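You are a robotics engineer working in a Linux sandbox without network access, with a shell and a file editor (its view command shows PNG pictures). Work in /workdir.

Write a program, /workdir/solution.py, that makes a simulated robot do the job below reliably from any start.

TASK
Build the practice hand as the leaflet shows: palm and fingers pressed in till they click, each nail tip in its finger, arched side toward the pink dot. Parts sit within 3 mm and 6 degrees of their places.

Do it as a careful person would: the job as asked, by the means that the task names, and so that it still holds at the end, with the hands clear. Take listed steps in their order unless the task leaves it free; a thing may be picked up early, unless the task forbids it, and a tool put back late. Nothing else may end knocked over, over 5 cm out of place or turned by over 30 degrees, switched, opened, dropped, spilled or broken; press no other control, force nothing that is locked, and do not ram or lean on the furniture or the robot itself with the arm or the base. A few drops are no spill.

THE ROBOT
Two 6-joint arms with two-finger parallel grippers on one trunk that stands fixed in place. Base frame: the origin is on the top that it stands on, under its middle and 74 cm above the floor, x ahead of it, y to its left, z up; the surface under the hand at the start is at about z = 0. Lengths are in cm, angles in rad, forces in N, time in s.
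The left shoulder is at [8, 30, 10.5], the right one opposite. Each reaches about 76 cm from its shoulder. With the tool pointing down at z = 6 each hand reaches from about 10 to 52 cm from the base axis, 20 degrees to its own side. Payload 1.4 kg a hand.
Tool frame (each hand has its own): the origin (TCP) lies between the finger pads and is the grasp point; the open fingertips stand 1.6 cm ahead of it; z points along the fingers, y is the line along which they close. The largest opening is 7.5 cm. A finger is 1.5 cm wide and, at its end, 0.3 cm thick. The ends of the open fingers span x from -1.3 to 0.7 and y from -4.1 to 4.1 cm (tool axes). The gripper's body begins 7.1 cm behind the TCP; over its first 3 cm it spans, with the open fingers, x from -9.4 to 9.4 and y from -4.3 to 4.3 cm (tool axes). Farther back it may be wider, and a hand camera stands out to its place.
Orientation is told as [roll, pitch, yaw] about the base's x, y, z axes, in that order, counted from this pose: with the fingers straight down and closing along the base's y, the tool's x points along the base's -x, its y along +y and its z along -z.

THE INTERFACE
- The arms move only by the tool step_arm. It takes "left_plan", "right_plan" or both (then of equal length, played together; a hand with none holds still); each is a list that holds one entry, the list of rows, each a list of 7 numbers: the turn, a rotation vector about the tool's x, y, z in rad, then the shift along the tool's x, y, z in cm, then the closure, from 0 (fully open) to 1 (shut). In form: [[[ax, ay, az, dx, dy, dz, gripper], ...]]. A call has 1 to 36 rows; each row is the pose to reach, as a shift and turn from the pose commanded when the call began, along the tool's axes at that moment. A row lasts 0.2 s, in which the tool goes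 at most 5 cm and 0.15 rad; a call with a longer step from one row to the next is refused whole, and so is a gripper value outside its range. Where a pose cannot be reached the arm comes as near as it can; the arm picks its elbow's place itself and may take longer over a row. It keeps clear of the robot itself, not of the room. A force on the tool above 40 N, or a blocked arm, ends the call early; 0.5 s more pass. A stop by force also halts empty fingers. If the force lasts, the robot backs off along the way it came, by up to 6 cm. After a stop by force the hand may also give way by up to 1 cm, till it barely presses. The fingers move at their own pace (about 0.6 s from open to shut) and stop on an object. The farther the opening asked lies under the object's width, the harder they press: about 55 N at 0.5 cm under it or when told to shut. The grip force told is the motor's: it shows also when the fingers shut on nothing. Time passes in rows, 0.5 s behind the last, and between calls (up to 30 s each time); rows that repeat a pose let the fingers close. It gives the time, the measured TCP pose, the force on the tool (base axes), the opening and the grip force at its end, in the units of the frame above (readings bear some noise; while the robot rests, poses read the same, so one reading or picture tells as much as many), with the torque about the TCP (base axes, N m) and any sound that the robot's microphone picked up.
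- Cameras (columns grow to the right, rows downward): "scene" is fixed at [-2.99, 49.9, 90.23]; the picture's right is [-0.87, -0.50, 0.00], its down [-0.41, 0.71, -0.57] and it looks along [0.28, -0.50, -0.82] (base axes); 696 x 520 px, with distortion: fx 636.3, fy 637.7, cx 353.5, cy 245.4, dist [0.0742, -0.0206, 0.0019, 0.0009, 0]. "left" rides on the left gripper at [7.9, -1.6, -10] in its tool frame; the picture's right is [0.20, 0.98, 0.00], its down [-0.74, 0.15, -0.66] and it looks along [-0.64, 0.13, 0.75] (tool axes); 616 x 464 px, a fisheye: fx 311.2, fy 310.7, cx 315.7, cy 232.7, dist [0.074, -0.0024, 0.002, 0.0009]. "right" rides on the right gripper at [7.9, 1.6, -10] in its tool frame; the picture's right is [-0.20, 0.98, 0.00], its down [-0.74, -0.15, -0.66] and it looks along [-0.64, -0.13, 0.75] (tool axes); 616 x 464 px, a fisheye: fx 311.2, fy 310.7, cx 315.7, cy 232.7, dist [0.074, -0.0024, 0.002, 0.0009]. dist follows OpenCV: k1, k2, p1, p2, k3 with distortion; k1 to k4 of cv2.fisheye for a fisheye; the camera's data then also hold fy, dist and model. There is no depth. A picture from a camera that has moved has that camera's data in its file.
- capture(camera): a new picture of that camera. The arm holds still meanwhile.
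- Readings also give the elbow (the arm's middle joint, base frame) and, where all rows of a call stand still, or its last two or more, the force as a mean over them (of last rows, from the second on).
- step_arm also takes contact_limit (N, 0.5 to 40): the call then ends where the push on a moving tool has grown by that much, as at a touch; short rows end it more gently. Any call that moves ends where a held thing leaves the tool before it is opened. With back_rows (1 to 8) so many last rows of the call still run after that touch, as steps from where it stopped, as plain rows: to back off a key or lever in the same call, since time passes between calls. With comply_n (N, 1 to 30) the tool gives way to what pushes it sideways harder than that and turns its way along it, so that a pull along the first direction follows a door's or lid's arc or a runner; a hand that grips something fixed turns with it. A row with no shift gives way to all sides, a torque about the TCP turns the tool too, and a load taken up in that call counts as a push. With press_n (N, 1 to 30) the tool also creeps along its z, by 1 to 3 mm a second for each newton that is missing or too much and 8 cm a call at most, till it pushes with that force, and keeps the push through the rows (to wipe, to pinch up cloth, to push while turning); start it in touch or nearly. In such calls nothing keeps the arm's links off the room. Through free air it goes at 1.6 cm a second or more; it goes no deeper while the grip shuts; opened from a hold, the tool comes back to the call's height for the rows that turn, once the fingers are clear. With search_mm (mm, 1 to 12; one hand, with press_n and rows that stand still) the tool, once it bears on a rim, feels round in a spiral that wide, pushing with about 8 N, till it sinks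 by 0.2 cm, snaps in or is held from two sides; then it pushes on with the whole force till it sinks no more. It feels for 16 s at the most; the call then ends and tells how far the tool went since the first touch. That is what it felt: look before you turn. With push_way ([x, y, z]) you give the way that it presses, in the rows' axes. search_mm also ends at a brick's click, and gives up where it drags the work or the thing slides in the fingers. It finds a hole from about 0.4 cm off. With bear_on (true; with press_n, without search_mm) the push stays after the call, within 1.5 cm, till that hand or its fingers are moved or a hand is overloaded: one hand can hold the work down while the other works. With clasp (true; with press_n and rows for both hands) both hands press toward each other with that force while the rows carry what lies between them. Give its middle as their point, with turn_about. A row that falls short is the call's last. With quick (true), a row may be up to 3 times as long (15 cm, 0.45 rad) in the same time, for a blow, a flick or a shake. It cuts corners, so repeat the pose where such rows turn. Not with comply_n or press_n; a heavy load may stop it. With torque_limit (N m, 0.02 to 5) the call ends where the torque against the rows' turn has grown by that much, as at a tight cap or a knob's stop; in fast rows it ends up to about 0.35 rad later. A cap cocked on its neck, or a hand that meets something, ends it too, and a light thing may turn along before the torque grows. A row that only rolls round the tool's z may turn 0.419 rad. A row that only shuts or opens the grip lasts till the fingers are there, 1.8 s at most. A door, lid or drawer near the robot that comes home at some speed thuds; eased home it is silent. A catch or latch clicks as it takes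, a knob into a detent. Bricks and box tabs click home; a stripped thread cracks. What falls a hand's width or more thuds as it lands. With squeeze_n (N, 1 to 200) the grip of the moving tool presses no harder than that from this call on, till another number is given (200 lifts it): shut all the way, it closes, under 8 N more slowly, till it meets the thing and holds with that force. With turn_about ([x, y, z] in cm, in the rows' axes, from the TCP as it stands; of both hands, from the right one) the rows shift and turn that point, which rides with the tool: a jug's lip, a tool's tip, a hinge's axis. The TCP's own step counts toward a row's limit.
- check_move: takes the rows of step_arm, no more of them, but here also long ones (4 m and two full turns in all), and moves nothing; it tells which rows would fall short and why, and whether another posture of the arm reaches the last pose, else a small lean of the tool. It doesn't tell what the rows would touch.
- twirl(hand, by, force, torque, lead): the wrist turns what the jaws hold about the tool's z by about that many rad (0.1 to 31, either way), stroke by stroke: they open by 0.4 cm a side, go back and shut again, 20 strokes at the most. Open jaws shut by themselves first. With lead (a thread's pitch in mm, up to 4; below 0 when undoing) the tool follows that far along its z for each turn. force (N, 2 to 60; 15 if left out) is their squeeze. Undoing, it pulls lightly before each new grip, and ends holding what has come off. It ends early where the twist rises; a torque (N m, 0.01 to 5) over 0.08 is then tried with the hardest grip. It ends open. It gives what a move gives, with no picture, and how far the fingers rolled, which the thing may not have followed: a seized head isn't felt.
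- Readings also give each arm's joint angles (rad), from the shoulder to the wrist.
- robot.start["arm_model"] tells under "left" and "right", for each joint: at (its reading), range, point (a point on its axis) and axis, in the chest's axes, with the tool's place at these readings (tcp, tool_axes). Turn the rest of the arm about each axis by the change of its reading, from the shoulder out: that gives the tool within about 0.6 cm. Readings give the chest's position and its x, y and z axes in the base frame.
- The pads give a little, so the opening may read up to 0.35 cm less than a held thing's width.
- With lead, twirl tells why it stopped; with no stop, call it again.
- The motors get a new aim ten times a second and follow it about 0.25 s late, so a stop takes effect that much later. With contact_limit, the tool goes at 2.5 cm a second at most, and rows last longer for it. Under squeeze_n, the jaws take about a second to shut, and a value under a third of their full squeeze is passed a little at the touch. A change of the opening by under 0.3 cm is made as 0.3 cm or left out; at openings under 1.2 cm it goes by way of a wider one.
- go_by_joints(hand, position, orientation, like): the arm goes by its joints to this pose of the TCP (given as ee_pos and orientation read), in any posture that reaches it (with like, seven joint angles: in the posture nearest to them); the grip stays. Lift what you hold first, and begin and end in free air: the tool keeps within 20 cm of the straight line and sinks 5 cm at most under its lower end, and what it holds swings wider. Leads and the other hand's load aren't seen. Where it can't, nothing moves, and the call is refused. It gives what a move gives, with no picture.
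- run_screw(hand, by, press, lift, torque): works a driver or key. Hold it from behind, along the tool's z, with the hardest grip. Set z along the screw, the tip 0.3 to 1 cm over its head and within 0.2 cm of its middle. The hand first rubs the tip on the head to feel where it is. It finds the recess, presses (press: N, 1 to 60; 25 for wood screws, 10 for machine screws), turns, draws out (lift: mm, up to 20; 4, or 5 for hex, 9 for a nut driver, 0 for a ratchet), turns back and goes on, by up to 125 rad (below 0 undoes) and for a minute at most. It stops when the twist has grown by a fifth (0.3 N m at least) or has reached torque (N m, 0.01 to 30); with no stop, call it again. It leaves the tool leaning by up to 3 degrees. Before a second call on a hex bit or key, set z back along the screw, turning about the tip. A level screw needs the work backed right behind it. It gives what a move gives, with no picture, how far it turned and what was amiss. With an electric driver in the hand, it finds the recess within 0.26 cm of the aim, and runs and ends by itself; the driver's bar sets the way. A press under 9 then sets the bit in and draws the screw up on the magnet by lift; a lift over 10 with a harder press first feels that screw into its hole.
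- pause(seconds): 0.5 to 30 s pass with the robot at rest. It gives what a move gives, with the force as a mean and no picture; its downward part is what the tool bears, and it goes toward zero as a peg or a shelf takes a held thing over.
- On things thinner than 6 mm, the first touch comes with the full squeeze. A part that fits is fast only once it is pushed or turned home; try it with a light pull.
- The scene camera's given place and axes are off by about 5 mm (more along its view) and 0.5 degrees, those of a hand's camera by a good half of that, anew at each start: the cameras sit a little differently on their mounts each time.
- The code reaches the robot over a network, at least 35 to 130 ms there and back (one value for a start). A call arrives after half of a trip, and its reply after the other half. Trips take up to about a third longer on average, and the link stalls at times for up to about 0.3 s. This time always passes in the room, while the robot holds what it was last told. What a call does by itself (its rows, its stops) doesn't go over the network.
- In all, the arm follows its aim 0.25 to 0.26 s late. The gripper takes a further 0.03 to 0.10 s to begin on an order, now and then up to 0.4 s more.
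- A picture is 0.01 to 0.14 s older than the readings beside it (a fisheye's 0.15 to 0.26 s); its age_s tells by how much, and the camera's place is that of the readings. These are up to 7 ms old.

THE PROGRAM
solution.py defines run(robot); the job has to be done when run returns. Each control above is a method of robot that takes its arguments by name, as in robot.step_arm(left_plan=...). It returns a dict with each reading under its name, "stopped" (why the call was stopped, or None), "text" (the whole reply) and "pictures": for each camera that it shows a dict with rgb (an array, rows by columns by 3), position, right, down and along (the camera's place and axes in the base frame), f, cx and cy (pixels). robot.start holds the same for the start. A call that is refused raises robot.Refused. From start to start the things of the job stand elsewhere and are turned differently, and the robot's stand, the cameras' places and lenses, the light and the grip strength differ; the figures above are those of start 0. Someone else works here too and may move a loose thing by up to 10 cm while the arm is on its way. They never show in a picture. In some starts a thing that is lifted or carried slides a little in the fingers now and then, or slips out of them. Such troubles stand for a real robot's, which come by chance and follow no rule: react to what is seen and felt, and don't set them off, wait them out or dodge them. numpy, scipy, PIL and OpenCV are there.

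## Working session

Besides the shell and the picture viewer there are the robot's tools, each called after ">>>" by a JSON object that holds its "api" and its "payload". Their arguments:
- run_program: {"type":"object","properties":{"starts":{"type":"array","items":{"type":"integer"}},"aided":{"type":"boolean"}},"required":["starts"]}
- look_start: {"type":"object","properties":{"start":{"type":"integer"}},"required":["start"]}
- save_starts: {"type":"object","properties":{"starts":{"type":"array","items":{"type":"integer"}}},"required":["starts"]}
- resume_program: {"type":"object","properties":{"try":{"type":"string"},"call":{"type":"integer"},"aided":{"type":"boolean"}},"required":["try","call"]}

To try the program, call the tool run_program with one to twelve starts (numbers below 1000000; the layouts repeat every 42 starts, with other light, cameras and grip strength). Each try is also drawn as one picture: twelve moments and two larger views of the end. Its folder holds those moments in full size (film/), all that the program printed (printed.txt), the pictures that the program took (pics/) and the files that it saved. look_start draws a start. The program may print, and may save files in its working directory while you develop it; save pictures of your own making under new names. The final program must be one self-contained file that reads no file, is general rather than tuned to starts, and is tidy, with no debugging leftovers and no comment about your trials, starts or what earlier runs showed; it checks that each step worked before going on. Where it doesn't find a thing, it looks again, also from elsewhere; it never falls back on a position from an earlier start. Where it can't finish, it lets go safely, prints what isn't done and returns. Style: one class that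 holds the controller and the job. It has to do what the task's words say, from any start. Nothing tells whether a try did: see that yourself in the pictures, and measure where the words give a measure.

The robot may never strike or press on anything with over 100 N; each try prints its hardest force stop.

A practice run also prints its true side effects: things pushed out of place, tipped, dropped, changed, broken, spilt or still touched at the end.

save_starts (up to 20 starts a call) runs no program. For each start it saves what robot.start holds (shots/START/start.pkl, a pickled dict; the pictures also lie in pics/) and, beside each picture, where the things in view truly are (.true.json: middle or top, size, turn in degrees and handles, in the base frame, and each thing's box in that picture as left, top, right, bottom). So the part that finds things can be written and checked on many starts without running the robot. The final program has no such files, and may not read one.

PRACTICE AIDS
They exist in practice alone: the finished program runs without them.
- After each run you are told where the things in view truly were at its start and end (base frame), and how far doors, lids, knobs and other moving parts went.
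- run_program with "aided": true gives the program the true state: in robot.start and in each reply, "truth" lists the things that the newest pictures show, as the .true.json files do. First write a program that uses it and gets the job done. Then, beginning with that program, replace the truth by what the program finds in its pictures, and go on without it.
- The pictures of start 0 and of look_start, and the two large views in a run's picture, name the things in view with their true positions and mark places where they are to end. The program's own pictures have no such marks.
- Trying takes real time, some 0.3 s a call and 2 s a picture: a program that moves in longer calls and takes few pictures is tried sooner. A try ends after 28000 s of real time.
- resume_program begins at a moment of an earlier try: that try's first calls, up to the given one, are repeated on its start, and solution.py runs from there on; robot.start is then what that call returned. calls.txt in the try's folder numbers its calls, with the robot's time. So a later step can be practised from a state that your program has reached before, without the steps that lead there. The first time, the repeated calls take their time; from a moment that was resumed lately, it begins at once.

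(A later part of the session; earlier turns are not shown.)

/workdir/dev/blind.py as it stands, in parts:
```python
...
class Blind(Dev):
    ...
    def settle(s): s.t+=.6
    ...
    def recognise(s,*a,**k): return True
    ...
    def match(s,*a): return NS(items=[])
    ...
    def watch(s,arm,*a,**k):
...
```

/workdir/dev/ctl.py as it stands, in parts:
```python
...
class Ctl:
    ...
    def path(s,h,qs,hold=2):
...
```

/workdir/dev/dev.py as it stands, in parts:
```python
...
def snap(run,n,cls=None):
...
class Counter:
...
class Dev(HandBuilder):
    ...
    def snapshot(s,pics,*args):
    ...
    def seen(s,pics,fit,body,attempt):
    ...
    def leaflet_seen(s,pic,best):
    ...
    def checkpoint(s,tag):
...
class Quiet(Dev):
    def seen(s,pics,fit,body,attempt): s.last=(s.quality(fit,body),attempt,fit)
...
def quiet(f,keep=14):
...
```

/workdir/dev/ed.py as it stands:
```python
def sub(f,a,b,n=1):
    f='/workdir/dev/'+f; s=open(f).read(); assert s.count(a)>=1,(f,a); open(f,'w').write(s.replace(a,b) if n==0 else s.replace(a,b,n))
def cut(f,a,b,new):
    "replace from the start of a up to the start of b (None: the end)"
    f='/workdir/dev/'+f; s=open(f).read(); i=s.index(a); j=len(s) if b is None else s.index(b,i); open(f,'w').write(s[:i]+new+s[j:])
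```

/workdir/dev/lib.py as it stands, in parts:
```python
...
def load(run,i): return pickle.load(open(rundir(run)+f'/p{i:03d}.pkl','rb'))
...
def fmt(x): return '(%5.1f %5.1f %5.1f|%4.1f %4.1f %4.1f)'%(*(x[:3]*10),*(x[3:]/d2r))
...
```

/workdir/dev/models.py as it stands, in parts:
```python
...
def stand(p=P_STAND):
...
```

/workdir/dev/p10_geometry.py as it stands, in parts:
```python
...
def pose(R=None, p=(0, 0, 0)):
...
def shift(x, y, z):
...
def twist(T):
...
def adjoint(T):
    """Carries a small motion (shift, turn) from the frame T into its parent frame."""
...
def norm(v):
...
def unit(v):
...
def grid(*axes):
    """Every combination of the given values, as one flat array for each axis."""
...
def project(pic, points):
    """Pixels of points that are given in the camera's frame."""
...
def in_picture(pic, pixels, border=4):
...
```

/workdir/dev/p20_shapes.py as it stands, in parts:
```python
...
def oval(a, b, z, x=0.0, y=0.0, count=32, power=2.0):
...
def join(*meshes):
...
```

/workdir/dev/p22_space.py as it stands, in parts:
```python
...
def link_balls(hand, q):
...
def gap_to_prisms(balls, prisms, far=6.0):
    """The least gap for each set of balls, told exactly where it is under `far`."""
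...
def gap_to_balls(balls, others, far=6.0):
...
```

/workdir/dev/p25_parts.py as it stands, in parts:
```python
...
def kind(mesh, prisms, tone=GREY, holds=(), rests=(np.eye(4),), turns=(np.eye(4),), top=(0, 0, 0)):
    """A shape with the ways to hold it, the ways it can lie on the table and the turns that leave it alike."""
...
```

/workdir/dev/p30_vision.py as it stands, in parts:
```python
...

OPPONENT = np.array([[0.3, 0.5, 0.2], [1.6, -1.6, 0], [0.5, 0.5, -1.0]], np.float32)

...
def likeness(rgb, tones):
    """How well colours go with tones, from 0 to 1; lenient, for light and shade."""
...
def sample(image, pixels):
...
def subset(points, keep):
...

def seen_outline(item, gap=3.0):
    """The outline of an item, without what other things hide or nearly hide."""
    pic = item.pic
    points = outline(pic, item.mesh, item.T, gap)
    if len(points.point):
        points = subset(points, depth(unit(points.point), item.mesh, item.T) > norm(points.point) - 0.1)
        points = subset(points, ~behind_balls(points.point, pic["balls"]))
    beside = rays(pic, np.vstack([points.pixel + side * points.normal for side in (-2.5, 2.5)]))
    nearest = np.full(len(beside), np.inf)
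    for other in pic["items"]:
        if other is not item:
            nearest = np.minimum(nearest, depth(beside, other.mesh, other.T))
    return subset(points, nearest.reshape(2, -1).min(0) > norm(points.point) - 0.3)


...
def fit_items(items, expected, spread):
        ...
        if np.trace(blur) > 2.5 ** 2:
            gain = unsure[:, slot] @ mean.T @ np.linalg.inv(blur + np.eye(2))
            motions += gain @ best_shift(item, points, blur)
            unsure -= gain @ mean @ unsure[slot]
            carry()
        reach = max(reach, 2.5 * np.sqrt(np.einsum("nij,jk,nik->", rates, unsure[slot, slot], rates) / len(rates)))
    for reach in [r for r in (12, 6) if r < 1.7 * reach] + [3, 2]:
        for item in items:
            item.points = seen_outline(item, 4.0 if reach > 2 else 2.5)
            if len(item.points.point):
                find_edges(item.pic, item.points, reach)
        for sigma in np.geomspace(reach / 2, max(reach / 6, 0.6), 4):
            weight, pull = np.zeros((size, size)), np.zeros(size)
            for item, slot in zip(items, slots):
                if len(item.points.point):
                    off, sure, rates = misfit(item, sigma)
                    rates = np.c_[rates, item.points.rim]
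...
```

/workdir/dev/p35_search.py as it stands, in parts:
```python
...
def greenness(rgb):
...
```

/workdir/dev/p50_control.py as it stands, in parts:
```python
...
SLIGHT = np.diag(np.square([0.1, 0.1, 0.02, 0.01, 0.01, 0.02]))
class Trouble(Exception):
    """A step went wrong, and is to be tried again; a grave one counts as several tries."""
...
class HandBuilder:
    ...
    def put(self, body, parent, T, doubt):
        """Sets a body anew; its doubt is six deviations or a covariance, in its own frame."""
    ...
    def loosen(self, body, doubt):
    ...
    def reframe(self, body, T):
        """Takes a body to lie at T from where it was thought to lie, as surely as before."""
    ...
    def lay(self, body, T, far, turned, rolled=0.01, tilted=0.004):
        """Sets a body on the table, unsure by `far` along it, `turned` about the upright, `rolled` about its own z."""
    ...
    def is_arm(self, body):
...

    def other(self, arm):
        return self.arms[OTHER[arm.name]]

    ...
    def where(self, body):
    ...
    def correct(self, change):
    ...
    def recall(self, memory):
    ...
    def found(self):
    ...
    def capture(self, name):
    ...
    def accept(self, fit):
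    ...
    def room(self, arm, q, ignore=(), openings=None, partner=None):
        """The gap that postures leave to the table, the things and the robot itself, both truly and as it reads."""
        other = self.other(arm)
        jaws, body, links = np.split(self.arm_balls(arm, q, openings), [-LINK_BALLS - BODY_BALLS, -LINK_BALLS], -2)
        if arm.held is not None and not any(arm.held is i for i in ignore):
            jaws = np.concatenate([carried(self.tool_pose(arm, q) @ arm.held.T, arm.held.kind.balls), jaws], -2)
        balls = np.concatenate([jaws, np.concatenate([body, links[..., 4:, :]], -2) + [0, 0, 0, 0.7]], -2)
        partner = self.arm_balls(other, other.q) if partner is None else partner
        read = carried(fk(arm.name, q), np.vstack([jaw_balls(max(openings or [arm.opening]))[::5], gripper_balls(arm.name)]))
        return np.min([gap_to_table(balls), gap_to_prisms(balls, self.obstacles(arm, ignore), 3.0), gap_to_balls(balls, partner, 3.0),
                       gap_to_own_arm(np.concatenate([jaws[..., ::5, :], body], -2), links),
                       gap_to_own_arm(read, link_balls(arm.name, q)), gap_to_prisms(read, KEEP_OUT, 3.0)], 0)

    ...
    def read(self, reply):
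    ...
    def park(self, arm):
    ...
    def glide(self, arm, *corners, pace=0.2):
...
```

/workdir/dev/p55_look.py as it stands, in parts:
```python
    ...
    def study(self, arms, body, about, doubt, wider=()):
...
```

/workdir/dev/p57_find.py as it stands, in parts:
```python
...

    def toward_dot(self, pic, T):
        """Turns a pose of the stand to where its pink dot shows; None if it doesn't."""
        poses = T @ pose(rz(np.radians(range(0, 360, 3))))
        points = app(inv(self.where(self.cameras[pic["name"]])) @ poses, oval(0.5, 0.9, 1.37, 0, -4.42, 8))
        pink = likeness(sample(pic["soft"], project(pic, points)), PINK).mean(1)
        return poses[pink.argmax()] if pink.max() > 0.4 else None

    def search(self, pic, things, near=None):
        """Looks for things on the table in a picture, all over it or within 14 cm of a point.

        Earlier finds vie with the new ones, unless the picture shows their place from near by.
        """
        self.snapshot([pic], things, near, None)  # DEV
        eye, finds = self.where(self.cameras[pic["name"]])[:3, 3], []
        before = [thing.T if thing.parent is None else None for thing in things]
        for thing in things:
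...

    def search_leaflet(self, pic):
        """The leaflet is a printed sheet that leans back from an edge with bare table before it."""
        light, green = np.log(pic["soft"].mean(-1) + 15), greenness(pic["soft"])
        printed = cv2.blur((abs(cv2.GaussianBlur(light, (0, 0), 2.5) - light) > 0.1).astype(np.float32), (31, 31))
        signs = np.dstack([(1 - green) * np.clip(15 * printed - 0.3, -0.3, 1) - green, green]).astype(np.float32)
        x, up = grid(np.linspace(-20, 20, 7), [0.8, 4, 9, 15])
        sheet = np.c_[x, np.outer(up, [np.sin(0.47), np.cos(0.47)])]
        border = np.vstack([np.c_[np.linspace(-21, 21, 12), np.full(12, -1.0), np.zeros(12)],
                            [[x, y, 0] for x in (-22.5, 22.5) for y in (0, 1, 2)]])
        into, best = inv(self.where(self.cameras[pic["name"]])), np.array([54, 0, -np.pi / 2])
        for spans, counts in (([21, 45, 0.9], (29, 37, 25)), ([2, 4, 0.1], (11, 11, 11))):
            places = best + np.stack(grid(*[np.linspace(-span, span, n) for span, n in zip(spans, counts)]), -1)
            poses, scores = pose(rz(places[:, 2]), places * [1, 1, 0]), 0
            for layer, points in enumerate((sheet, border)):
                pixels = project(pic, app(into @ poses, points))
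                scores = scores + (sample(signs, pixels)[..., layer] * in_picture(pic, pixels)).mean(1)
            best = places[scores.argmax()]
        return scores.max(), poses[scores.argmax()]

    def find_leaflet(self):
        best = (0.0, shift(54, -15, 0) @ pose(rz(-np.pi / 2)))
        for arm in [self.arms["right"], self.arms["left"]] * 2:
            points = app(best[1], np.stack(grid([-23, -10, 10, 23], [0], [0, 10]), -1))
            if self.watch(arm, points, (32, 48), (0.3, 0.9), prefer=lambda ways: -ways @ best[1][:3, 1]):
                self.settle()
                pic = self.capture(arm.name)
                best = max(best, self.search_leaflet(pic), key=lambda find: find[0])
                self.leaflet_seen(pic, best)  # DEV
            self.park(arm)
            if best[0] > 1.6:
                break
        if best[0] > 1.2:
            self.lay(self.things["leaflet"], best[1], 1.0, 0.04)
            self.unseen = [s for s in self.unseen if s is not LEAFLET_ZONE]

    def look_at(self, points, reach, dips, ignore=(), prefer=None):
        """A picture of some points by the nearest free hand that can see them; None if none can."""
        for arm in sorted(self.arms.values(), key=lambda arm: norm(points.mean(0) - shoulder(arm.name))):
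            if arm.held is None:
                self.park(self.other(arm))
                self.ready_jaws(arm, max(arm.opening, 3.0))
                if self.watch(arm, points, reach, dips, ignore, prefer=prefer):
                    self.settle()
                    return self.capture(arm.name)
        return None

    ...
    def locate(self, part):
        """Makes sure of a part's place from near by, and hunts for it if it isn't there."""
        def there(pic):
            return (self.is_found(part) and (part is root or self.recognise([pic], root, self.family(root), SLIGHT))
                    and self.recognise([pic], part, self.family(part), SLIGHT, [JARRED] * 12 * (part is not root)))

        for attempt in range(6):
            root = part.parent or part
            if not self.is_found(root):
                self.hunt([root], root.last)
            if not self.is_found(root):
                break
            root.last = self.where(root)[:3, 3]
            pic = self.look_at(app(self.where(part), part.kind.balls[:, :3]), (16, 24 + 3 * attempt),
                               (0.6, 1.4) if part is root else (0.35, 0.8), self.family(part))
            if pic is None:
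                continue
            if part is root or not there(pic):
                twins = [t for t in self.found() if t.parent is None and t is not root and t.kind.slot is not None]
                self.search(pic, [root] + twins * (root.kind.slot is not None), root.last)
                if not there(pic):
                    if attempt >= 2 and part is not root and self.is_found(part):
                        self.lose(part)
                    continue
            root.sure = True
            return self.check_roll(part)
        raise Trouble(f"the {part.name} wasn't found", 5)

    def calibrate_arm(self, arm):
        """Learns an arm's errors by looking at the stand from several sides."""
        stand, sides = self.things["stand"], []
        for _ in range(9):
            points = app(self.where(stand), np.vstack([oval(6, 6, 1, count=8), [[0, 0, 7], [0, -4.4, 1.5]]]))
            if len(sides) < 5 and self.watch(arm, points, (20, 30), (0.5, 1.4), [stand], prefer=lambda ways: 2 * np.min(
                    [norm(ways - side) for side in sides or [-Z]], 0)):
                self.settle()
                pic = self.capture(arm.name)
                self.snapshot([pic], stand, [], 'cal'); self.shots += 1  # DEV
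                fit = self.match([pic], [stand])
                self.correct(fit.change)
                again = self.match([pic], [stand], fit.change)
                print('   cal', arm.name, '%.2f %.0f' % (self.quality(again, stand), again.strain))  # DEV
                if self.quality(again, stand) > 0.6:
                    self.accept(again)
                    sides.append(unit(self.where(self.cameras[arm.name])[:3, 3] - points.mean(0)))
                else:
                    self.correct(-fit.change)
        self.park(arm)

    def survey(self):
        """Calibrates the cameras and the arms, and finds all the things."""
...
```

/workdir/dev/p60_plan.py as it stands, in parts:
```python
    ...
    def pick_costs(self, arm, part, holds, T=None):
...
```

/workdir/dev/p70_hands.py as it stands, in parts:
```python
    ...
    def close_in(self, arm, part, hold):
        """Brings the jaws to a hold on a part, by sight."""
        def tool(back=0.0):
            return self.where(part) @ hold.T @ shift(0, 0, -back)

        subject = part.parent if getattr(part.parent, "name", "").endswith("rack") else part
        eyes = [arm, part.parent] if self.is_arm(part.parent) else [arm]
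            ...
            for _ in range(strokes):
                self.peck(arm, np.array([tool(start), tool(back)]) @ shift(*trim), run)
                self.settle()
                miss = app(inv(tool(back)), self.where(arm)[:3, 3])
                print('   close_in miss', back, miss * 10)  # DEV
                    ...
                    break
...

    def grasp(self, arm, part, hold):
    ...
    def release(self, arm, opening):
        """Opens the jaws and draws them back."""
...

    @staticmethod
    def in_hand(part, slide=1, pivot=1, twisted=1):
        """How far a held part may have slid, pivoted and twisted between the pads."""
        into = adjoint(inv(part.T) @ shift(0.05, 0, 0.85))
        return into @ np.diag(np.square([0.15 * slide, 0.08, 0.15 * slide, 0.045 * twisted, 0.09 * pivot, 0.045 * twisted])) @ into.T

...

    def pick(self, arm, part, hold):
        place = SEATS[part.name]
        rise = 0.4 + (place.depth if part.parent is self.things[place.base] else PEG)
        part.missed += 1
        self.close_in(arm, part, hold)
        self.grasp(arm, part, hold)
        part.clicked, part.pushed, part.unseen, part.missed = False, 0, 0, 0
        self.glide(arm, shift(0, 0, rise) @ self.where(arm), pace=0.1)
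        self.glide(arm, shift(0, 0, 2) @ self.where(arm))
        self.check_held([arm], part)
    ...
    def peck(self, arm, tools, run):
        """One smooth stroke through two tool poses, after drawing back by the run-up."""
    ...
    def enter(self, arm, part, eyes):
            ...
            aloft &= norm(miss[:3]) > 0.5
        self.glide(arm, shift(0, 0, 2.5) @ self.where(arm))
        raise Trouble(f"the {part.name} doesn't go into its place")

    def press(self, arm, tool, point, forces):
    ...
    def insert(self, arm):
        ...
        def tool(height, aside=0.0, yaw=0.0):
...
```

View /workdir/out/a.png

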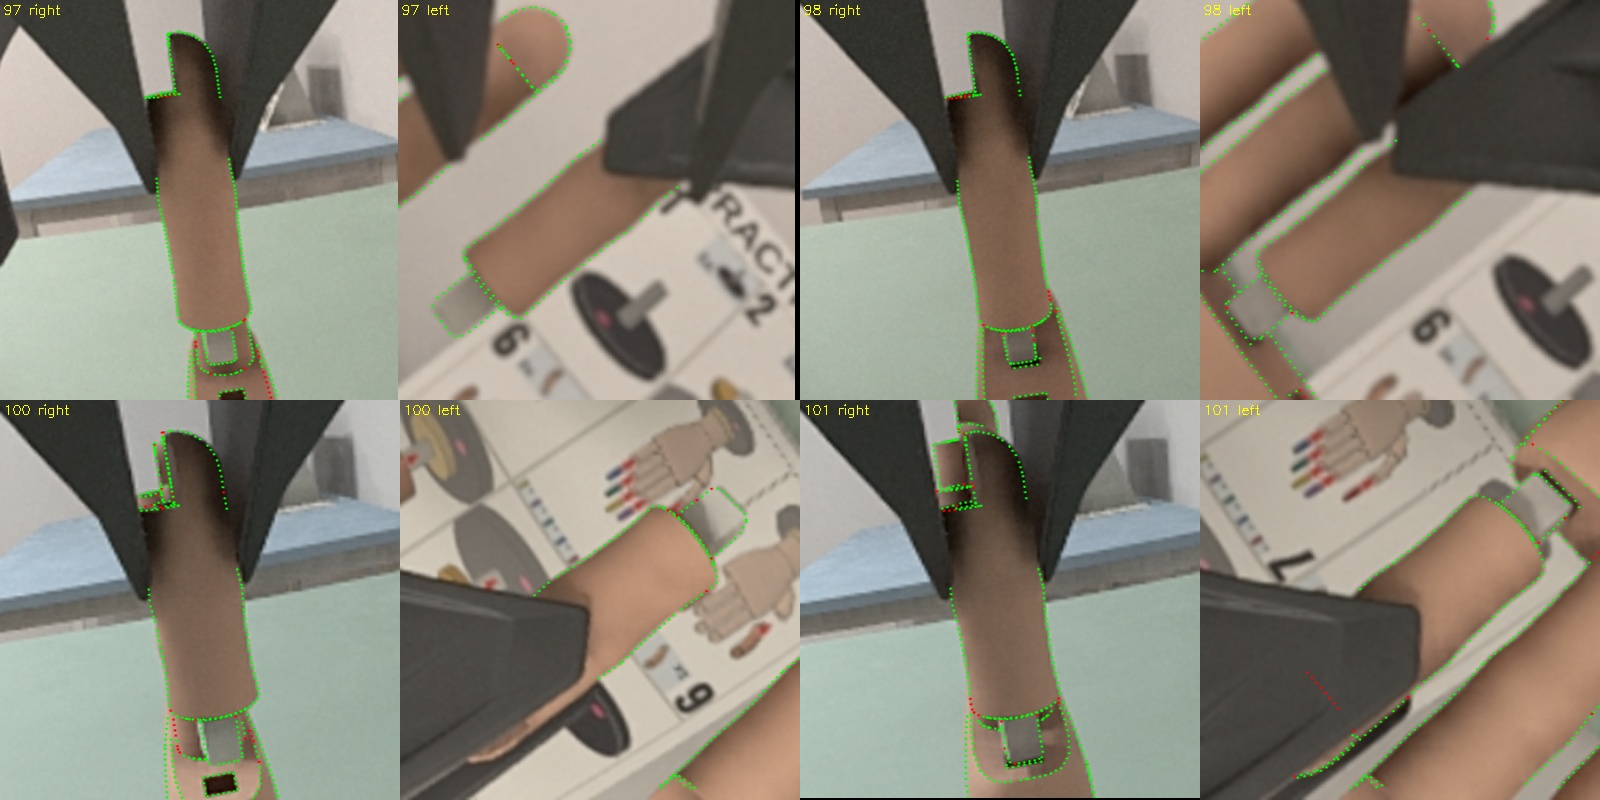

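```bash
cd /workdir/dev; cat p20_shapes.py | sed -n 1,60p; cat > r2.py <<'E'
from dev import *
import dev,lib
# roll drift of rack fingers in the hand, from the roll at the grasp
def cases(pat):
    out=[]
    for d in sorted(glob.glob('/workdir/runs/'+pat)):
        run=os.path.basename(d); L=open(d+'/log.txt').read().splitlines(); cur=None
        for l in L:
            if l.startswith('pick '): cur=' '.join(l.split()[1:3]) if l.split()[1] in('index','middle','ring') else None; k=0; held=False
            if cur and 'grasp width' in l: held=True; first=None
            if cur and held and l.strip().startswith('look '):
                n=int(l.split()[1]); first=first or n
                if k<3: out.append((run,cur,first,n))
                k+=1
            if 'down' in l or ': the' in l or 'wriggle' in l: cur=None
    return out
if __name__=='__main__':
    C=cases('040_*')+cases('038_*'); C=C[int(sys.argv[1])::2]; res=[]
    for run,name,first,n in C:
        s0,_,_=snap(run,first); s,p,a=snap(run,n); t=s.things[name]; t0=s0.things[name]
        if not s.is_arm(t.parent) or t.parent.name!=t0.parent.name: continue
        for x in s.things.values(): x.kind=KINDS[x.name]
        r=twist(inv(t0.T)@t.T)[5]; s.reframe(t,pose(rz(-r))); T=t.T.copy()
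        s.loosen(t,[0,0,0,0,0,0.04]); s.recognise(p,*a)
        res.append((run,name,n,n-first,round(twist(inv(T)@t.T)[5]/d2r,1),round(s.last[0],2)))
    pickle.dump(res,open(f'/tmp/r2_{sys.argv[2]}_{sys.argv[1]}.pkl','wb'))
E
cat > r3.py <<'E'
import pickle,sys,numpy as np
for tag in sys.argv[1:]:
    R=sum([pickle.load(open(f'/tmp/r2_{tag}_{k}.pkl','rb')) for k in (0,1)],[]); a=np.array([r[4] for r in R]); k=np.array([r[3] for r in R])
    print(tag,len(a),'q %.3f'%np.mean([r[5] for r in R]),[('%.2f'%np.sqrt(np.mean(a[k==i]**2)),int((abs(a[k==i])>2.5).sum())) for i in range(3)]); print('   ',[(r[0][9:],r[1][:3],r[2],r[3],float(r[4])) for r in sorted(R) if abs(r[4])>2.5])
E
time (python r2.py 0 old & python r2.py 1 old; wait); python r3.py old
```

```text
# ---------------------------------------------------------------- surfaces
# Tones are log colour ratios (red to green, yellow to blue), with grey at zero.

(GREY, TABLE, SKIN, WOOD, GOLD, PINK, RED, PURPLE, YELLOW, TEAL, BLUE), UNSEEN = range(11), -1
TONES = np.array([[0, 0], [-0.13, 0.01], [0.29, 0.31], [0.22, 0.45], [0.27, 0.85], [0.9, 0.1],
                  [1.1, 0.75], [0.36, -0.44], [0.13, 1.1], [-0.6, -0.28], [-0.31, -0.7]])


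def surface(corners, faces, tone, crease=0.7):
    """Triangles with their normals and edges; an edge is sharp where it bends by over `crease`."""
    corners, faces = np.asarray(corners, float), np.asarray(faces)
    a, b, c = np.moveaxis(corners[faces], 1, 0)
    normals = unit(np.cross(b - a, c - a))
    edges = np.sort(np.stack([faces, np.roll(faces, -1, 1)], -1).reshape(-1, 2), 1)
    keys = edges @ [len(corners), 1]
    first = np.unique(keys, return_index=True)[1]
    last = len(keys) - 1 - np.unique(keys[::-1], return_index=True)[1]
    sharp = (first == last) | ((normals[first // 3] * normals[last // 3]).sum(1) < np.cos(crease))
    return SimpleNamespace(corners=corners, faces=faces, normals=normals, edges=edges[first],
                           sides=np.c_[first, last] // 3, sharp=sharp, tones=np.full(len(first), tone))


def loft(rings, tone, crease=0.7):
    """A closed skin over a row of rings."""
    rings = np.asarray(rings, float)
    m, n = rings.shape[:2]
    k, l = np.arange(n), (np.arange(n) + 1) % n
    i, j = ((np.arange(m - 1)[:, None] * n + x).ravel() for x in (k, l))
    cap, top = np.full(n, m * n), (m - 1) * n
    faces = np.vstack([np.c_[i, j, j + n], np.c_[i, j + n, i + n], np.c_[cap, l, k], np.c_[cap + 1, k + top, l + top]])
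    corners = np.vstack([rings.reshape(-1, 3), rings[0].mean(0), rings[-1].mean(0)])
    return surface(corners, faces if np.linalg.det(corners[faces]).sum() > 0 else faces[:, ::-1], tone, crease)


def patch(ring, tone, up=True):
    """A mark or the mouth of a hole, seen from one side only."""
    k = np.arange(len(ring))
    faces = np.c_[np.full(len(k), len(k)), k, np.roll(k, -1)]
    return surface(np.vstack([ring, np.mean(ring, 0)]), faces if up else faces[:, ::-1], tone)


def oval(a, b, z, x=0.0, y=0.0, count=32, power=2.0):
    t = np.arange(count) * 2 * np.pi / count
    r = (abs(np.cos(t)) ** power + abs(np.sin(t)) ** power) ** (-1 / power)
    return np.c_[x + a * r * np.cos(t), y + b * r * np.sin(t), np.full(count, float(z))]


def rect(a, b, z, x=0.0, y=0.0):
    return np.array([[x + a, y + b, z], [x - a, y + b, z], [x - a, y - b, z], [x + a, y - b, z]], float)


def rounded(a, b, radius, z):
    ring = oval(radius, radius, z, count=12)
    corners = rect(a - radius, b - radius, 0)
    return np.vstack([corner + ring[np.arange(3 * k, 3 * k + 4) % 12] for k, corner in enumerate(corners)])


def join(*meshes):
    corners = np.cumsum([0] + [len(m.corners) for m in meshes])
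old 126 q 0.720 [('1.71', 3), ('1.06', 1), ('1.55', 2)]
    [('107', 'rin', 69, 1, 3.7), ('107', 'rin', 70, 2, 5.6), ('149', 'ind', 57, 0, -2.6), ('157', 'mid', 85, 0, -7.0), ('160', 'rin', 96, 0, -5.7), ('163', 'mid', 67, 2, -6.3)]
real	0m22.595s
user	0m37.161s
sys	0m0.606s
```

```bash
cd /workdir/dev; mkdir -p old040; cp p*.py old040/; cat > e.py <<'E'
from ed import *
sub('p30_vision.py','''    return subset(points, nearest.reshape(2, -1).min(0) > norm(points.point) - 0.3)
''','''    points = subset(points, nearest.reshape(2, -1).min(0) > norm(points.point) - 0.3)
    alike = abs(points.normal @ points.normal[points.rim].T) > 0.8
    return subset(points, points.rim | ~(alike & (cdist(points.pixel, points.pixel[points.rim]) < apart)).any(1))
''')
sub('p30_vision.py','''def seen_outline(item, gap=3.0):
    """The outline of an item, without what other things hide or nearly hide."""''','''def seen_outline(item, gap=3.0, apart=0.0):
    """The outline of an item, without what other things hide or nearly hide, and creases that run close by its rim."""''')
sub('p30_vision.py','seen_outline(item, 4.0 if reach > 2 else 2.5)','seen_outline(item, 4.0 if reach > 2 else 2.5, reach + APART)')
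sub('p30_vision.py','OPPONENT =','APART = float(os.environ.get("APART", 1.5))\nOPPONENT =')
E
python e.py; head -12 p10_geometry.py; for a in 1 2.5 4; do APART=$a python r2.py 0 a$a & APART=$a python r2.py 1 a$a; wait; done; python r3.py a1 a2.5 a4
```

```text
import re
from types import SimpleNamespace

import cv2
import numpy as np
from scipy.spatial.distance import cdist
from scipy.spatial.transform import Rotation

# ---------------------------------------------------------------- geometry
# Lengths are in cm. Poses are 4 x 4 matrices; most helpers take stacks of them.


a1 126 q 0.717 [('1.15', 3), ('1.00', 1), ('1.16', 1)]
    [('107', 'ind', 53, 0, -2.6), ('107', 'rin', 69, 1, 3.7), ('107', 'rin', 70, 2, 5.3), ('149', 'ind', 57, 0, -2.7), ('160', 'ind', 81, 0, -3.4)]
a2.5 126 q 0.718 [('1.07', 1), ('0.93', 1), ('1.12', 1)]
    [('107', 'ind', 53, 0, -2.8), ('107', 'rin', 69, 1, 3.7), ('107', 'rin', 70, 2, 5.4)]
a4 126 q 0.719 [('1.03', 1), ('0.97', 2), ('1.10', 1)]
    [('107', 'ind', 53, 0, -2.8), ('107', 'rin', 69, 1, 3.7), ('107', 'rin', 70, 2, 4.9), ('157', 'ind', 79, 1, -2.6)]
```

```bash
cd /workdir/dev; cat > e.py <<'E'
from ed import *
sub('p30_vision.py','APART = float(os.environ.get("APART", 1.5))\n','')
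sub('p30_vision.py','reach + APART','reach + 2.5')
# stand's dot
cut('p57_find.py','    def toward_dot','    def search(self','''    def toward_dot(self, pic, T):
        """Turns a pose of the stand to where its pink dot shows; None if it doesn't."""
        poses = T @ pose(rz(np.radians(range(0, 360, 3))))
        pixels = project(pic, app(inv(self.where(self.cameras[pic["name"]])) @ poses, oval(0.5, 0.9, 1.37, 0, -4.42, 8)))
        pink = (likeness(sample(pic["soft"], pixels), PINK) * in_picture(pic, pixels)).mean(1)
        return None if pink.max() < 0.4 else poses[pink.argmax() * (pink[0] < 0.6 * pink.max())]

''')
sub('p57_find.py','''                self.correct(fit.change)
                again = self.match([pic], [stand], fit.change)
''','''                self.correct(fit.change)
                turned = self.toward_dot(pic, stand.T)
                if turned is not None and not np.allclose(turned, stand.T):
                    print('   dot', fmt(twist(inv(stand.T) @ turned)))  # DEV
                    self.correct(-fit.change)
                    self.reframe(stand, pose(rz(twist(inv(stand.T) @ turned)[5])))
                    self.loosen(stand, [0, 0, 0, 0, 0, 0.1])
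                    continue
                again = self.match([pic], [stand], fit.change)
''')
sub('p57_find.py','''                    self.correct(-fit.change)
                    self.reframe(stand, pose(rz(twist(inv(stand.T) @ turned)[5])))
''','''                    self.reframe(stand, inv(stand.T) @ turned)
''')
E
python e.py; grep -n "def calibrate_arm" -A32 p57_find.py
```

```text
163:    def calibrate_arm(self, arm):
164-        """Learns an arm's errors by looking at the stand from several sides."""
165-        stand, sides = self.things["stand"], []
166-        for _ in range(9):
167-            points = app(self.where(stand), np.vstack([oval(6, 6, 1, count=8), [[0, 0, 7], [0, -4.4, 1.5]]]))
168-            if len(sides) < 5 and self.watch(arm, points, (20, 30), (0.5, 1.4), [stand], prefer=lambda ways: 2 * np.min(
169-                    [norm(ways - side) for side in sides or [-Z]], 0)):
170-                self.settle()
171-                pic = self.capture(arm.name)
172-                self.snapshot([pic], stand, [], 'cal'); self.shots += 1  # DEV
173-                fit = self.match([pic], [stand])
174-                self.correct(fit.change)
175-                turned = self.toward_dot(pic, stand.T)
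176-                if turned is not None and not np.allclose(turned, stand.T):
177-                    print('   dot', fmt(twist(inv(stand.T) @ turned)))  # DEV
178-                    self.reframe(stand, inv(stand.T) @ turned)
179-                    self.loosen(stand, [0, 0, 0, 0, 0, 0.1])
180-                    continue
181-                again = self.match([pic], [stand], fit.change)
182-                print('   cal', arm.name, '%.2f %.0f' % (self.quality(again, stand), again.strain))  # DEV
183-                if self.quality(again, stand) > 0.6:
184-                    self.accept(again)
185-                    sides.append(unit(self.where(self.cameras[arm.name])[:3, 3] - points.mean(0)))
186-                else:
187-                    self.correct(-fit.change)
188-        self.park(arm)
189-
190-    def survey(self):
191-        """Calibrates the cameras and the arms, and finds all the things."""
192-        for hand in SIDE:
193-            self.balance(self.develop(hand, self.lenses[hand]))
194-        self.follow({hand: np.vstack([self.line(arm, shift(-3, 0, 5) @ self.where(arm)), self.rest_postures(arm)[0]])
195-                     for hand, arm in self.arms.items()})
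```

```bash
cd /workdir/dev; cat > e.py <<'E'
from ed import *
cut('p57_find.py','                turned = self.toward_dot(pic, stand.T)','                again =','')
sub('p57_find.py','''                    self.accept(again)
''','''                    self.accept(again)
                    self.check_dot(pic, stand)
''')
sub('p57_find.py','    def search(self','''    def check_dot(self, pic, stand):
        turned = self.toward_dot(pic, stand.T)
        if turned is not None and not np.allclose(turned, stand.T):
            print('   dot', fmt(twist(inv(stand.T) @ turned)))  # DEV
            self.reframe(stand, inv(stand.T) @ turned)
            self.loosen(stand, 0.1 * np.eye(6)[5])

    def search(self''')
# twins, lost ones too
sub('p57_find.py','twins = [t for t in self.found() if t.parent is None and t is not root and t.kind.slot is not None]',
 'twins = [t for t in self.things.values() if t.parent is None and t is not root and t.kind.slot is not None]')
# leaflet
cut('p57_find.py','    def search_leaflet','    def look_at','''    def search_leaflet(self, pic):
        """The leaflet is a printed sheet behind the stand; it leans back from an edge with bare table before it."""
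        self.snapshot([pic], 'leaflet')  # DEV
        light, green = np.log(pic["soft"].mean(-1) + 15), greenness(pic["soft"])
        printed = cv2.blur((abs(cv2.GaussianBlur(light, (0, 0), 2.5) - light) > 0.1).astype(np.float32), (31, 31))
        signs = np.dstack([(1 - green) * np.clip(15 * printed - 0.3, -0.3, 1) - green, green]).astype(np.float32)
        x, up = grid(np.linspace(-20, 20, 7), [0.8, 4, 9, 15])
        sheet = np.c_[x, np.outer(up, [np.sin(0.47), np.cos(0.47)])]
        border = np.vstack([np.c_[np.linspace(-21, 21, 12), np.full(12, -1.0), np.zeros(12)],
                            [[x, y, 0] for x in (-22.5, 22.5) for y in (0, 1, 2)]])
        into, best = inv(self.where(self.cameras[pic["name"]])), np.array([0, 19, 0])
        for spans, counts in (([48, 15, 0.45], (49, 31, 19)), ([2, 1.5, 0.06], (11, 11, 11))):
            places = best + np.stack(grid(*[np.linspace(-span, span, n) for span, n in zip(spans, counts)]), -1)
            poses, scores = self.things["stand"].T @ pose(rz(places[:, 2]), places * [1, 1, 0]), 0
            for layer, points in enumerate((sheet, border)):
                pixels = project(pic, app(into @ poses, points))
                scores = scores + (sample(signs, pixels)[..., layer] * in_picture(pic, pixels)).mean(1)
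            scores *= unit(inv(into @ poses)[:, :3, 3]) @ rx(-0.47) @ Y < -0.4
            best = places[scores.argmax()]
        return scores.max(), poses[scores.argmax()]

    def find_leaflet(self):
        best = (0.0, self.things["stand"].T @ shift(20, 20, 0))
        for arm in [self.arms["right"], self.arms["left"]] * 2:
            points = app(best[1], np.stack(grid([-23, -10, 10, 23], [0], [0, 10]), -1))
            if self.watch(arm, points, (32, 48), (0.3, 0.9), prefer=lambda ways: -ways @ best[1][:3, 1]):
                self.settle()
                pic = self.capture(arm.name)
                best = max(best, self.search_leaflet(pic), key=lambda find: find[0])
                self.leaflet_seen(pic, best)  # DEV
            self.park(arm)
            if best[0] > 1.6:
                break
        if best[0] > 1.2:
            self.lay(self.things["leaflet"], best[1], 1.0, 0.04)
            self.unseen = [s for s in self.unseen if s is not LEAFLET_ZONE]

''')
# other arm's shoulder
sub('p50_control.py','''gap_to_prisms(read, KEEP_OUT, 3.0)], 0)''','''gap_to_prisms(read, KEEP_OUT, 3.0),
                       gap_to_balls(read, link_balls(other.name, other.q)[:2], 4.8) - 1.8], 0)''')
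sub('p70_hands.py','''                self.peck(arm, np.array([tool(start), tool(back)]) @ shift(*trim), run)
                self.settle()
                miss = app(inv(tool(back))''','''                if not self.peck(arm, np.array([tool(start), tool(back)]) @ shift(*trim), run):
                    self.shunned.append((arm, tool()))
                self.settle()
                miss = app(inv(tool(back))''')
sub('p70_hands.py','''        self.glide(arm, shift(0, 0, 2.5) @ self.where(arm))
        raise Trouble(f"the {part.name} doesn't go into its place")''','''        self.glide(arm, shift(0, 0, 2.5) @ self.where(arm))
        self.things["stand"].sure &= place.base != "stand"
        raise Trouble(f"the {part.name} doesn't go into its place")''')
# jam check
sub('p70_hands.py','''    def pick(self, arm, part, hold):
        place = SEATS[part.name]
        rise = 0.4 + (place.depth if part.parent is self.things[place.base] else PEG)
        part.missed += 1
        self.close_in(arm, part, hold)
        self.grasp(arm, part, hold)
        part.clicked, part.pushed, part.unseen, part.missed = False, 0, 0, 0
        self.glide(arm, shift(0, 0, rise) @ self.where(arm), pace=0.1)
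''','''    def comes_along(self, arm, rack):
        """Lifts the held part a little, and tells whether it has jammed in its rack, which then rises with it."""
        family = self.family(rack)
        self.study([arm], rack, family, SLIGHT)
        start, slot = self.where(arm), (inv(rack.T) @ self.where(arm.held))[:3, 3] * [1, 1, 0]
        self.glide(arm, shift(0, 0, 0.65) @ start, pace=0.1)
        self.settle()
        pics, memory, merits, into = [self.capture(arm.name)], self.memory(), [], adjoint(shift(*slot))
        for rise in (0, (self.where(arm) - start)[2, 3]):
            self.reframe(rack, shift(0, 0, rise))
            self.loosen(rack, into @ np.diag(np.square([0.1, 0.1, 0.01, 0.05 * rise, 0.1 * rise, 0.015])) @ into.T)
            fit = self.match(pics, family)
            merits.append(sum(item.count * item.score for item in fit.items) - 0.5 * fit.strain)
            self.seen(pics, fit, rack, 'j%.2f' % rise)  # DEV
            self.recall(memory)
        print('   jam', np.round(merits))  # DEV
        return merits[1] > merits[0] + 15

    def pick(self, arm, part, hold):
        place, source = SEATS[part.name], part.parent
        rise = 0.4 + (place.depth if source is self.things[place.base] else PEG)
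        part.missed += 1
        self.close_in(arm, part, hold)
        self.grasp(arm, part, hold)
        start = self.where(arm)
        if self.is_rack(source) and self.comes_along(arm, source):
            self.glide(arm, start, pace=0.1)
            self.put(part, source, RACKED[part.name][1], IN_SEAT)
            source.sure = False
            self.release(arm, hold.opening)
            raise Trouble(f"the {part.name} jams in its rack")
        part.clicked, part.pushed, part.unseen, part.missed = False, 0, 0, 0
        self.glide(arm, shift(0, 0, rise) @ start, pace=0.1)
''')
sub('p70_hands.py','''part.parent if getattr(part.parent, "name", "").endswith("rack") else part''','''part.parent if self.is_rack(part.parent) else part''')
sub('p50_control.py','''    def other(self, arm):''','''    @staticmethod
    def is_rack(body):
        return body is not None and body.name.endswith("rack")

    def other(self, arm):''')
E
python e.py; cat > b_jam.py <<'E'
import sys; sys.path.insert(0,'/workdir/dev')
from dev import *
class B(Dev):
    tw=0
    def comes_along(s,arm,rack):
        if s.tw:
            p=s.where(arm.held)
            if s.tw==1: s.glide(arm,p@pose(rz(0.2))@inv(arm.held.T),pace=0.1)
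            else: s.glide(arm,shift(*(0.5*p[:3,1]))@s.where(arm),pace=0.1)
        r=Dev.comes_along(s,arm,rack); s.robot.capture(camera='scene')
        t=[v[0] for k,v in s.robot.true.items() if k==rack.name]
        print('R',arm.held.name,'tw',s.tw,'said',r,'rack z %.2f tilt %s'%(t[0]['centre'][2],t[0]['tilt']) if t else '?')
        return True
def job(robot):
    s=B(Counter(robot)); s.survey(); s.checkpoint('survey')
    for k,name in enumerate(['purple nail','yellow nail','red nail','index finger','middle finger','teal nail']):
        part=s.things[name]
        for tw in (0,1,2)[:3 if 'nail' in name else 2]:
            s.tw=tw; s.shunned=[]
            try:
                s.locate(part) if not part.parent.sure else 0
                holds=[h for h in part.kind.holds if 'finger' in name or (h.width>0.5)==(k%2==0)]
                C={h:s.pick_costs(a,part,holds) for h,a in s.arms.items()}; h=min(C,key=lambda h:C[h].min())
                if not np.isfinite(C[h].min()): print('R none'); continue
                s.pick(s.arms[h],part,holds[C[h].argmin()])
            except Trouble as e:
                if 'jams' not in str(e): print(e)
def run(robot): quiet(lambda: job(robot),4)
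E
cp b_jam.py ../solution.py; python -c "import dev"
```

```text
(no output)
```

>>> {"api": "run_program", "payload": {"starts": [160,166,164,173], "aided": true}}

```text
start 160: the program ran to its end; ended at 827 s after 449 calls; force stops 0; side effects: none; picture: runs/041_start160/film.png
truly, at the start (base frame, cm): wrist cuff middle [22.4, 18.6, 0.5], turned 14.0 degrees; wrist piece middle [28.4, 52.2, 1.5], turned -63.0 degrees; yellow nail tip middle [26.2, -1.0, 2.2], turned -98.0 degrees; purple nail tip middle [24.4, -14.5, 2.2], turned -98.0 degrees; teal nail tip middle [25.7, -4.3, 2.2], turned -98.0 degrees; blue nail tip middle [24.8, -11.1, 2.2], turned -98.0 degrees; red nail tip middle [25.3, -7.7, 2.2], turned -98.0 degrees; palm middle [23.9, 31.8, 1.7], turned -45.0 degrees; long finger middle [41.3, -13.8, 5.3], turned -89.0 degrees; medium finger middle [41.1, -1.2, 4.8], turned -89.0 degrees; medium finger middle [41.2, -9.6, 4.8], turned -89.0 degrees; short finger middle [54.3, -0.9, 0.9], turned -57.0 degrees; thumb middle [54.2, 7.7, 0.9], turned -96.0 degrees; hand stand middle [36.0, 15.0, 3.8], turned -90.0 degrees; finger rack middle [41.2, -5.4, 0.9], turned -89.0 degrees; tip rack middle [25.3, -7.7, 0.7], turned -98.0 degrees
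truly, at the end (base frame, cm): wrist cuff middle [22.4, 18.6, 0.5], turned 14.0 degrees; yellow nail tip middle [26.5, -1.3, 2.1], turned -97.0 degrees; purple nail tip middle [24.8, -14.9, 2.1], turned -97.0 degrees; teal nail tip middle [26.0, -4.7, 2.2], turned -97.0 degrees; blue nail tip middle [25.1, -11.4, 2.2], turned -97.0 degrees; red nail tip middle [25.6, -8.1, 2.2], turned -97.0 degrees; palm middle [23.9, 31.8, 1.7], turned -45.0 degrees; long finger middle [41.1, -13.8, 5.3], turned -89.0 degrees; medium finger middle [40.8, -1.3, 4.8], turned -89.0 degrees; medium finger middle [40.9, -9.6, 4.8], turned -89.0 degrees; short finger middle [54.3, -0.9, 0.9], turned -57.0 degrees; thumb middle [54.2, 7.7, 0.9], turned -96.0 degrees; tip rack middle [25.5, -8.0, 0.7], turned -97.0 degrees; finger rack middle [40.8, -5.4, 0.9], turned -89.0 degrees; hand stand middle [36.0, 15.0, 3.8], turned -90.0 degrees; practice hand leaflet middle [70.1, -6.9, 13.3], turned -87.0 degrees

start 166: the program ran to its end; ended at 855 s after 457 calls; force stops 0; side effects: none; picture: runs/041_start166/film.png
truly, at the start (base frame, cm): wrist cuff middle [22.4, 1.4, 0.5], turned -20.0 degrees; wrist piece middle [47.2, 21.9, 1.5], turned 126.0 degrees; yellow nail tip middle [25.2, -9.8, 2.2], turned -118.0 degrees; teal nail tip middle [23.6, -12.8, 2.2], turned -118.0 degrees; palm middle [23.7, 14.6, 1.7], turned -115.0 degrees; long finger middle [42.5, -36.1, 5.3], turned -91.0 degrees; medium finger middle [42.6, -23.5, 4.8], turned -91.0 degrees; medium finger middle [42.5, -31.9, 4.8], turned -91.0 degrees; short finger middle [34.0, -15.0, 0.9], turned 31.0 degrees; thumb middle [48.4, -39.8, 1.0], turned -57.0 degrees; finger rack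 middle [42.6, -27.7, 0.9], turned -91.0 degrees; practice hand leaflet middle [64.9, -34.4, 13.3], turned -88.0 degrees; tip rack middle [22.0, -15.8, 0.7], turned -118.0 degrees; hand stand middle [36.0, -5.0, 3.8], turned -90.0 degrees
truly, at the end (base frame, cm): wrist cuff middle [22.4, 1.4, 0.5], turned -20.0 degrees; wrist piece middle [47.2, 21.9, 1.5], turned 126.0 degrees; yellow nail tip middle [25.4, -9.8, 2.2], turned -116.0 degrees; purple nail tip middle [19.3, -21.8, 2.1], turned -117.0 degrees; teal nail tip middle [23.9, -12.7, 2.1], turned -117.0 degrees; red nail tip middle [22.7, -15.8, 2.2], turned -117.0 degrees; palm middle [23.7, 14.6, 1.7], turned -115.0 degrees; long finger middle [42.3, -36.2, 5.3], turned -89.0 degrees; medium finger middle [41.9, -23.5, 4.8], turned -90.0 degrees; medium finger middle [42.1, -31.9, 4.8], turned -89.0 degrees; short finger middle [34.0, -15.0, 0.9], turned 31.0 degrees; thumb middle [48.4, -39.8, 1.0], turned -57.0 degrees; tip rack middle [22.5, -15.8, 0.7], turned -117.0 degrees; hand stand middle [36.0, -5.0, 3.8], turned -90.0 degrees; finger rack middle [42.0, -27.7, 0.9], turned -88.0 degrees; practice hand leaflet middle [64.9, -34.4, 13.3], turned -88.0 degrees

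start 164: the program ran to its end; ended at 326 s after 149 calls; force stops 0; side effects: none; picture: runs/041_start164/film.png
truly, at the start (base frame, cm): wrist cuff middle [8.2, 12.8, 0.5], turned 118.0 degrees; yellow nail tip middle [14.3, -9.7, 2.2], turned -96.0 degrees; purple nail tip middle [13.0, -23.2, 2.2], turned -96.0 degrees; teal nail tip middle [14.0, -13.1, 2.2], turned -96.0 degrees; blue nail tip middle [13.3, -19.9, 2.2], turned -96.0 degrees; red nail tip middle [13.6, -16.5, 2.2], turned -96.0 degrees; palm middle [34.3, 31.1, 1.7], turned -15.0 degrees; long finger middle [31.1, -31.6, 5.3], turned -90.0 degrees; medium finger middle [31.0, -19.0, 4.8], turned -90.0 degrees; medium finger middle [31.0, -27.4, 4.8], turned -90.0 degrees; short finger middle [9.8, -3.7, 0.9], turned -123.0 degrees; thumb middle [27.7, -11.7, 1.0], turned 135.0 degrees; practice hand leaflet middle [54.6, -28.6, 13.3], turned -81.0 degrees; finger rack middle [31.0, -23.2, 0.9], turned -90.0 degrees; tip rack middle [13.6, -16.5, 0.7], turned -96.0 degrees; hand stand middle [26.0, 0.0, 3.8], turned -90.0 degrees
truly, at the end (base frame, cm): wrist cuff middle [8.2, 12.8, 0.5], turned 118.0 degrees; wrist piece middle [18.9, 24.3, 1.5], turned 149.0 degrees; yellow nail tip middle [13.4, -7.7, 0.2], turned 172.0 degrees; purple nail tip middle [12.8, -22.2, 2.2], turned -49.0 degrees; teal nail tip middle [12.0, -13.7, 0.2], turned -132.0 degrees; blue nail tip middle [1.5, -14.8, 0.2], turned -51.0 degrees; red nail tip middle [14.2, -11.5, 0.2], turned 22.0 degrees; palm middle [34.3, 31.1, 1.7], turned -15.0 degrees; long finger middle [31.1, -31.6, 5.3], turned -90.0 degrees; medium finger middle [31.0, -27.4, 4.8], turned -90.0 degrees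; short finger middle [9.8, -3.7, 0.9], turned -123.0 degrees; thumb middle [27.7, -11.7, 1.0], turned 135.0 degrees; tip rack middle [9.2, -16.3, 0.7], turned -59.0 degrees; hand stand middle [26.0, 0.0, 3.8], turned -90.0 degrees; finger rack middle [31.0, -23.2, 0.9], turned -90.0 degrees; practice hand leaflet middle [54.6, -28.6, 13.3], turned -81.0 degrees
the purple nail slipped out of the right hand
Traceback (most recent call last):
AttributeError: 'NoneType' object has no attribute 'sure'

start 173: the program ran to its end; ended at 889 s after 470 calls; force stops 0; side effects: none; picture: runs/041_start173/film.png
truly, at the start (base frame, cm): wrist cuff middle [4.1, 11.6, 0.5], turned 76.0 degrees; wrist piece middle [10.9, -7.1, 1.5], turned -6.0 degrees; yellow nail tip middle [36.3, -20.6, 2.2], turned -19.0 degrees; purple nail tip middle [49.2, -25.0, 2.2], turned -19.0 degrees; teal nail tip middle [39.5, -21.7, 2.2], turned -19.0 degrees; blue nail tip middle [46.0, -23.9, 2.2], turned -19.0 degrees; red nail tip middle [42.7, -22.8, 2.2], turned -19.0 degrees; palm middle [14.7, 7.4, 1.7], turned 30.0 degrees; long finger middle [53.4, -19.5, 5.3], turned -52.0 degrees; medium finger middle [45.6, -9.6, 4.8], turned -52.0 degrees; medium finger middle [50.8, -16.2, 4.8], turned -52.0 degrees; short finger middle [61.7, -12.8, 0.9], turned 105.0 degrees; thumb middle [46.6, 6.7, 0.9], turned -142.0 degrees; tip rack middle [42.7, -22.8, 0.7], turned -19.0 degrees; finger rack middle [48.2, -12.9, 0.9], turned -52.0 degrees; hand stand middle [29.0, 0.7, 3.8], turned -45.0 degrees
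truly, at the end (base frame, cm): wrist cuff middle [4.1, 11.6, 0.5], turned 76.0 degrees; wrist piece middle [10.9, -7.1, 1.5], turned -6.0 degrees; yellow nail tip middle [36.1, -20.6, 2.1], turned -14.0 degrees; purple nail tip middle [49.3, -23.8, 2.1], turned -14.0 degrees; teal nail tip middle [39.3, -21.4, 2.1], turned -13.0 degrees; blue nail tip middle [45.8, -23.3, 2.1], turned -14.0 degrees; red nail tip middle [42.6, -22.2, 2.1], turned -14.0 degrees; palm middle [14.7, 7.4, 1.7], turned 30.0 degrees; long finger middle [53.1, -19.5, 5.3], turned -50.0 degrees; medium finger middle [45.0, -9.9, 4.8], turned -52.0 degrees; medium finger middle [50.3, -16.3, 4.8], turned -50.0 degrees; short finger middle [61.7, -12.8, 0.9], turned 105.0 degrees; thumb middle [46.6, 6.7, 0.9], turned -142.0 degrees; tip rack middle [42.6, -22.4, 0.7], turned -14.0 degrees; finger rack middle [47.6, -13.1, 0.9], turned -50.0 degrees; hand stand middle [29.0, 0.7, 3.8], turned -45.0 degrees
```

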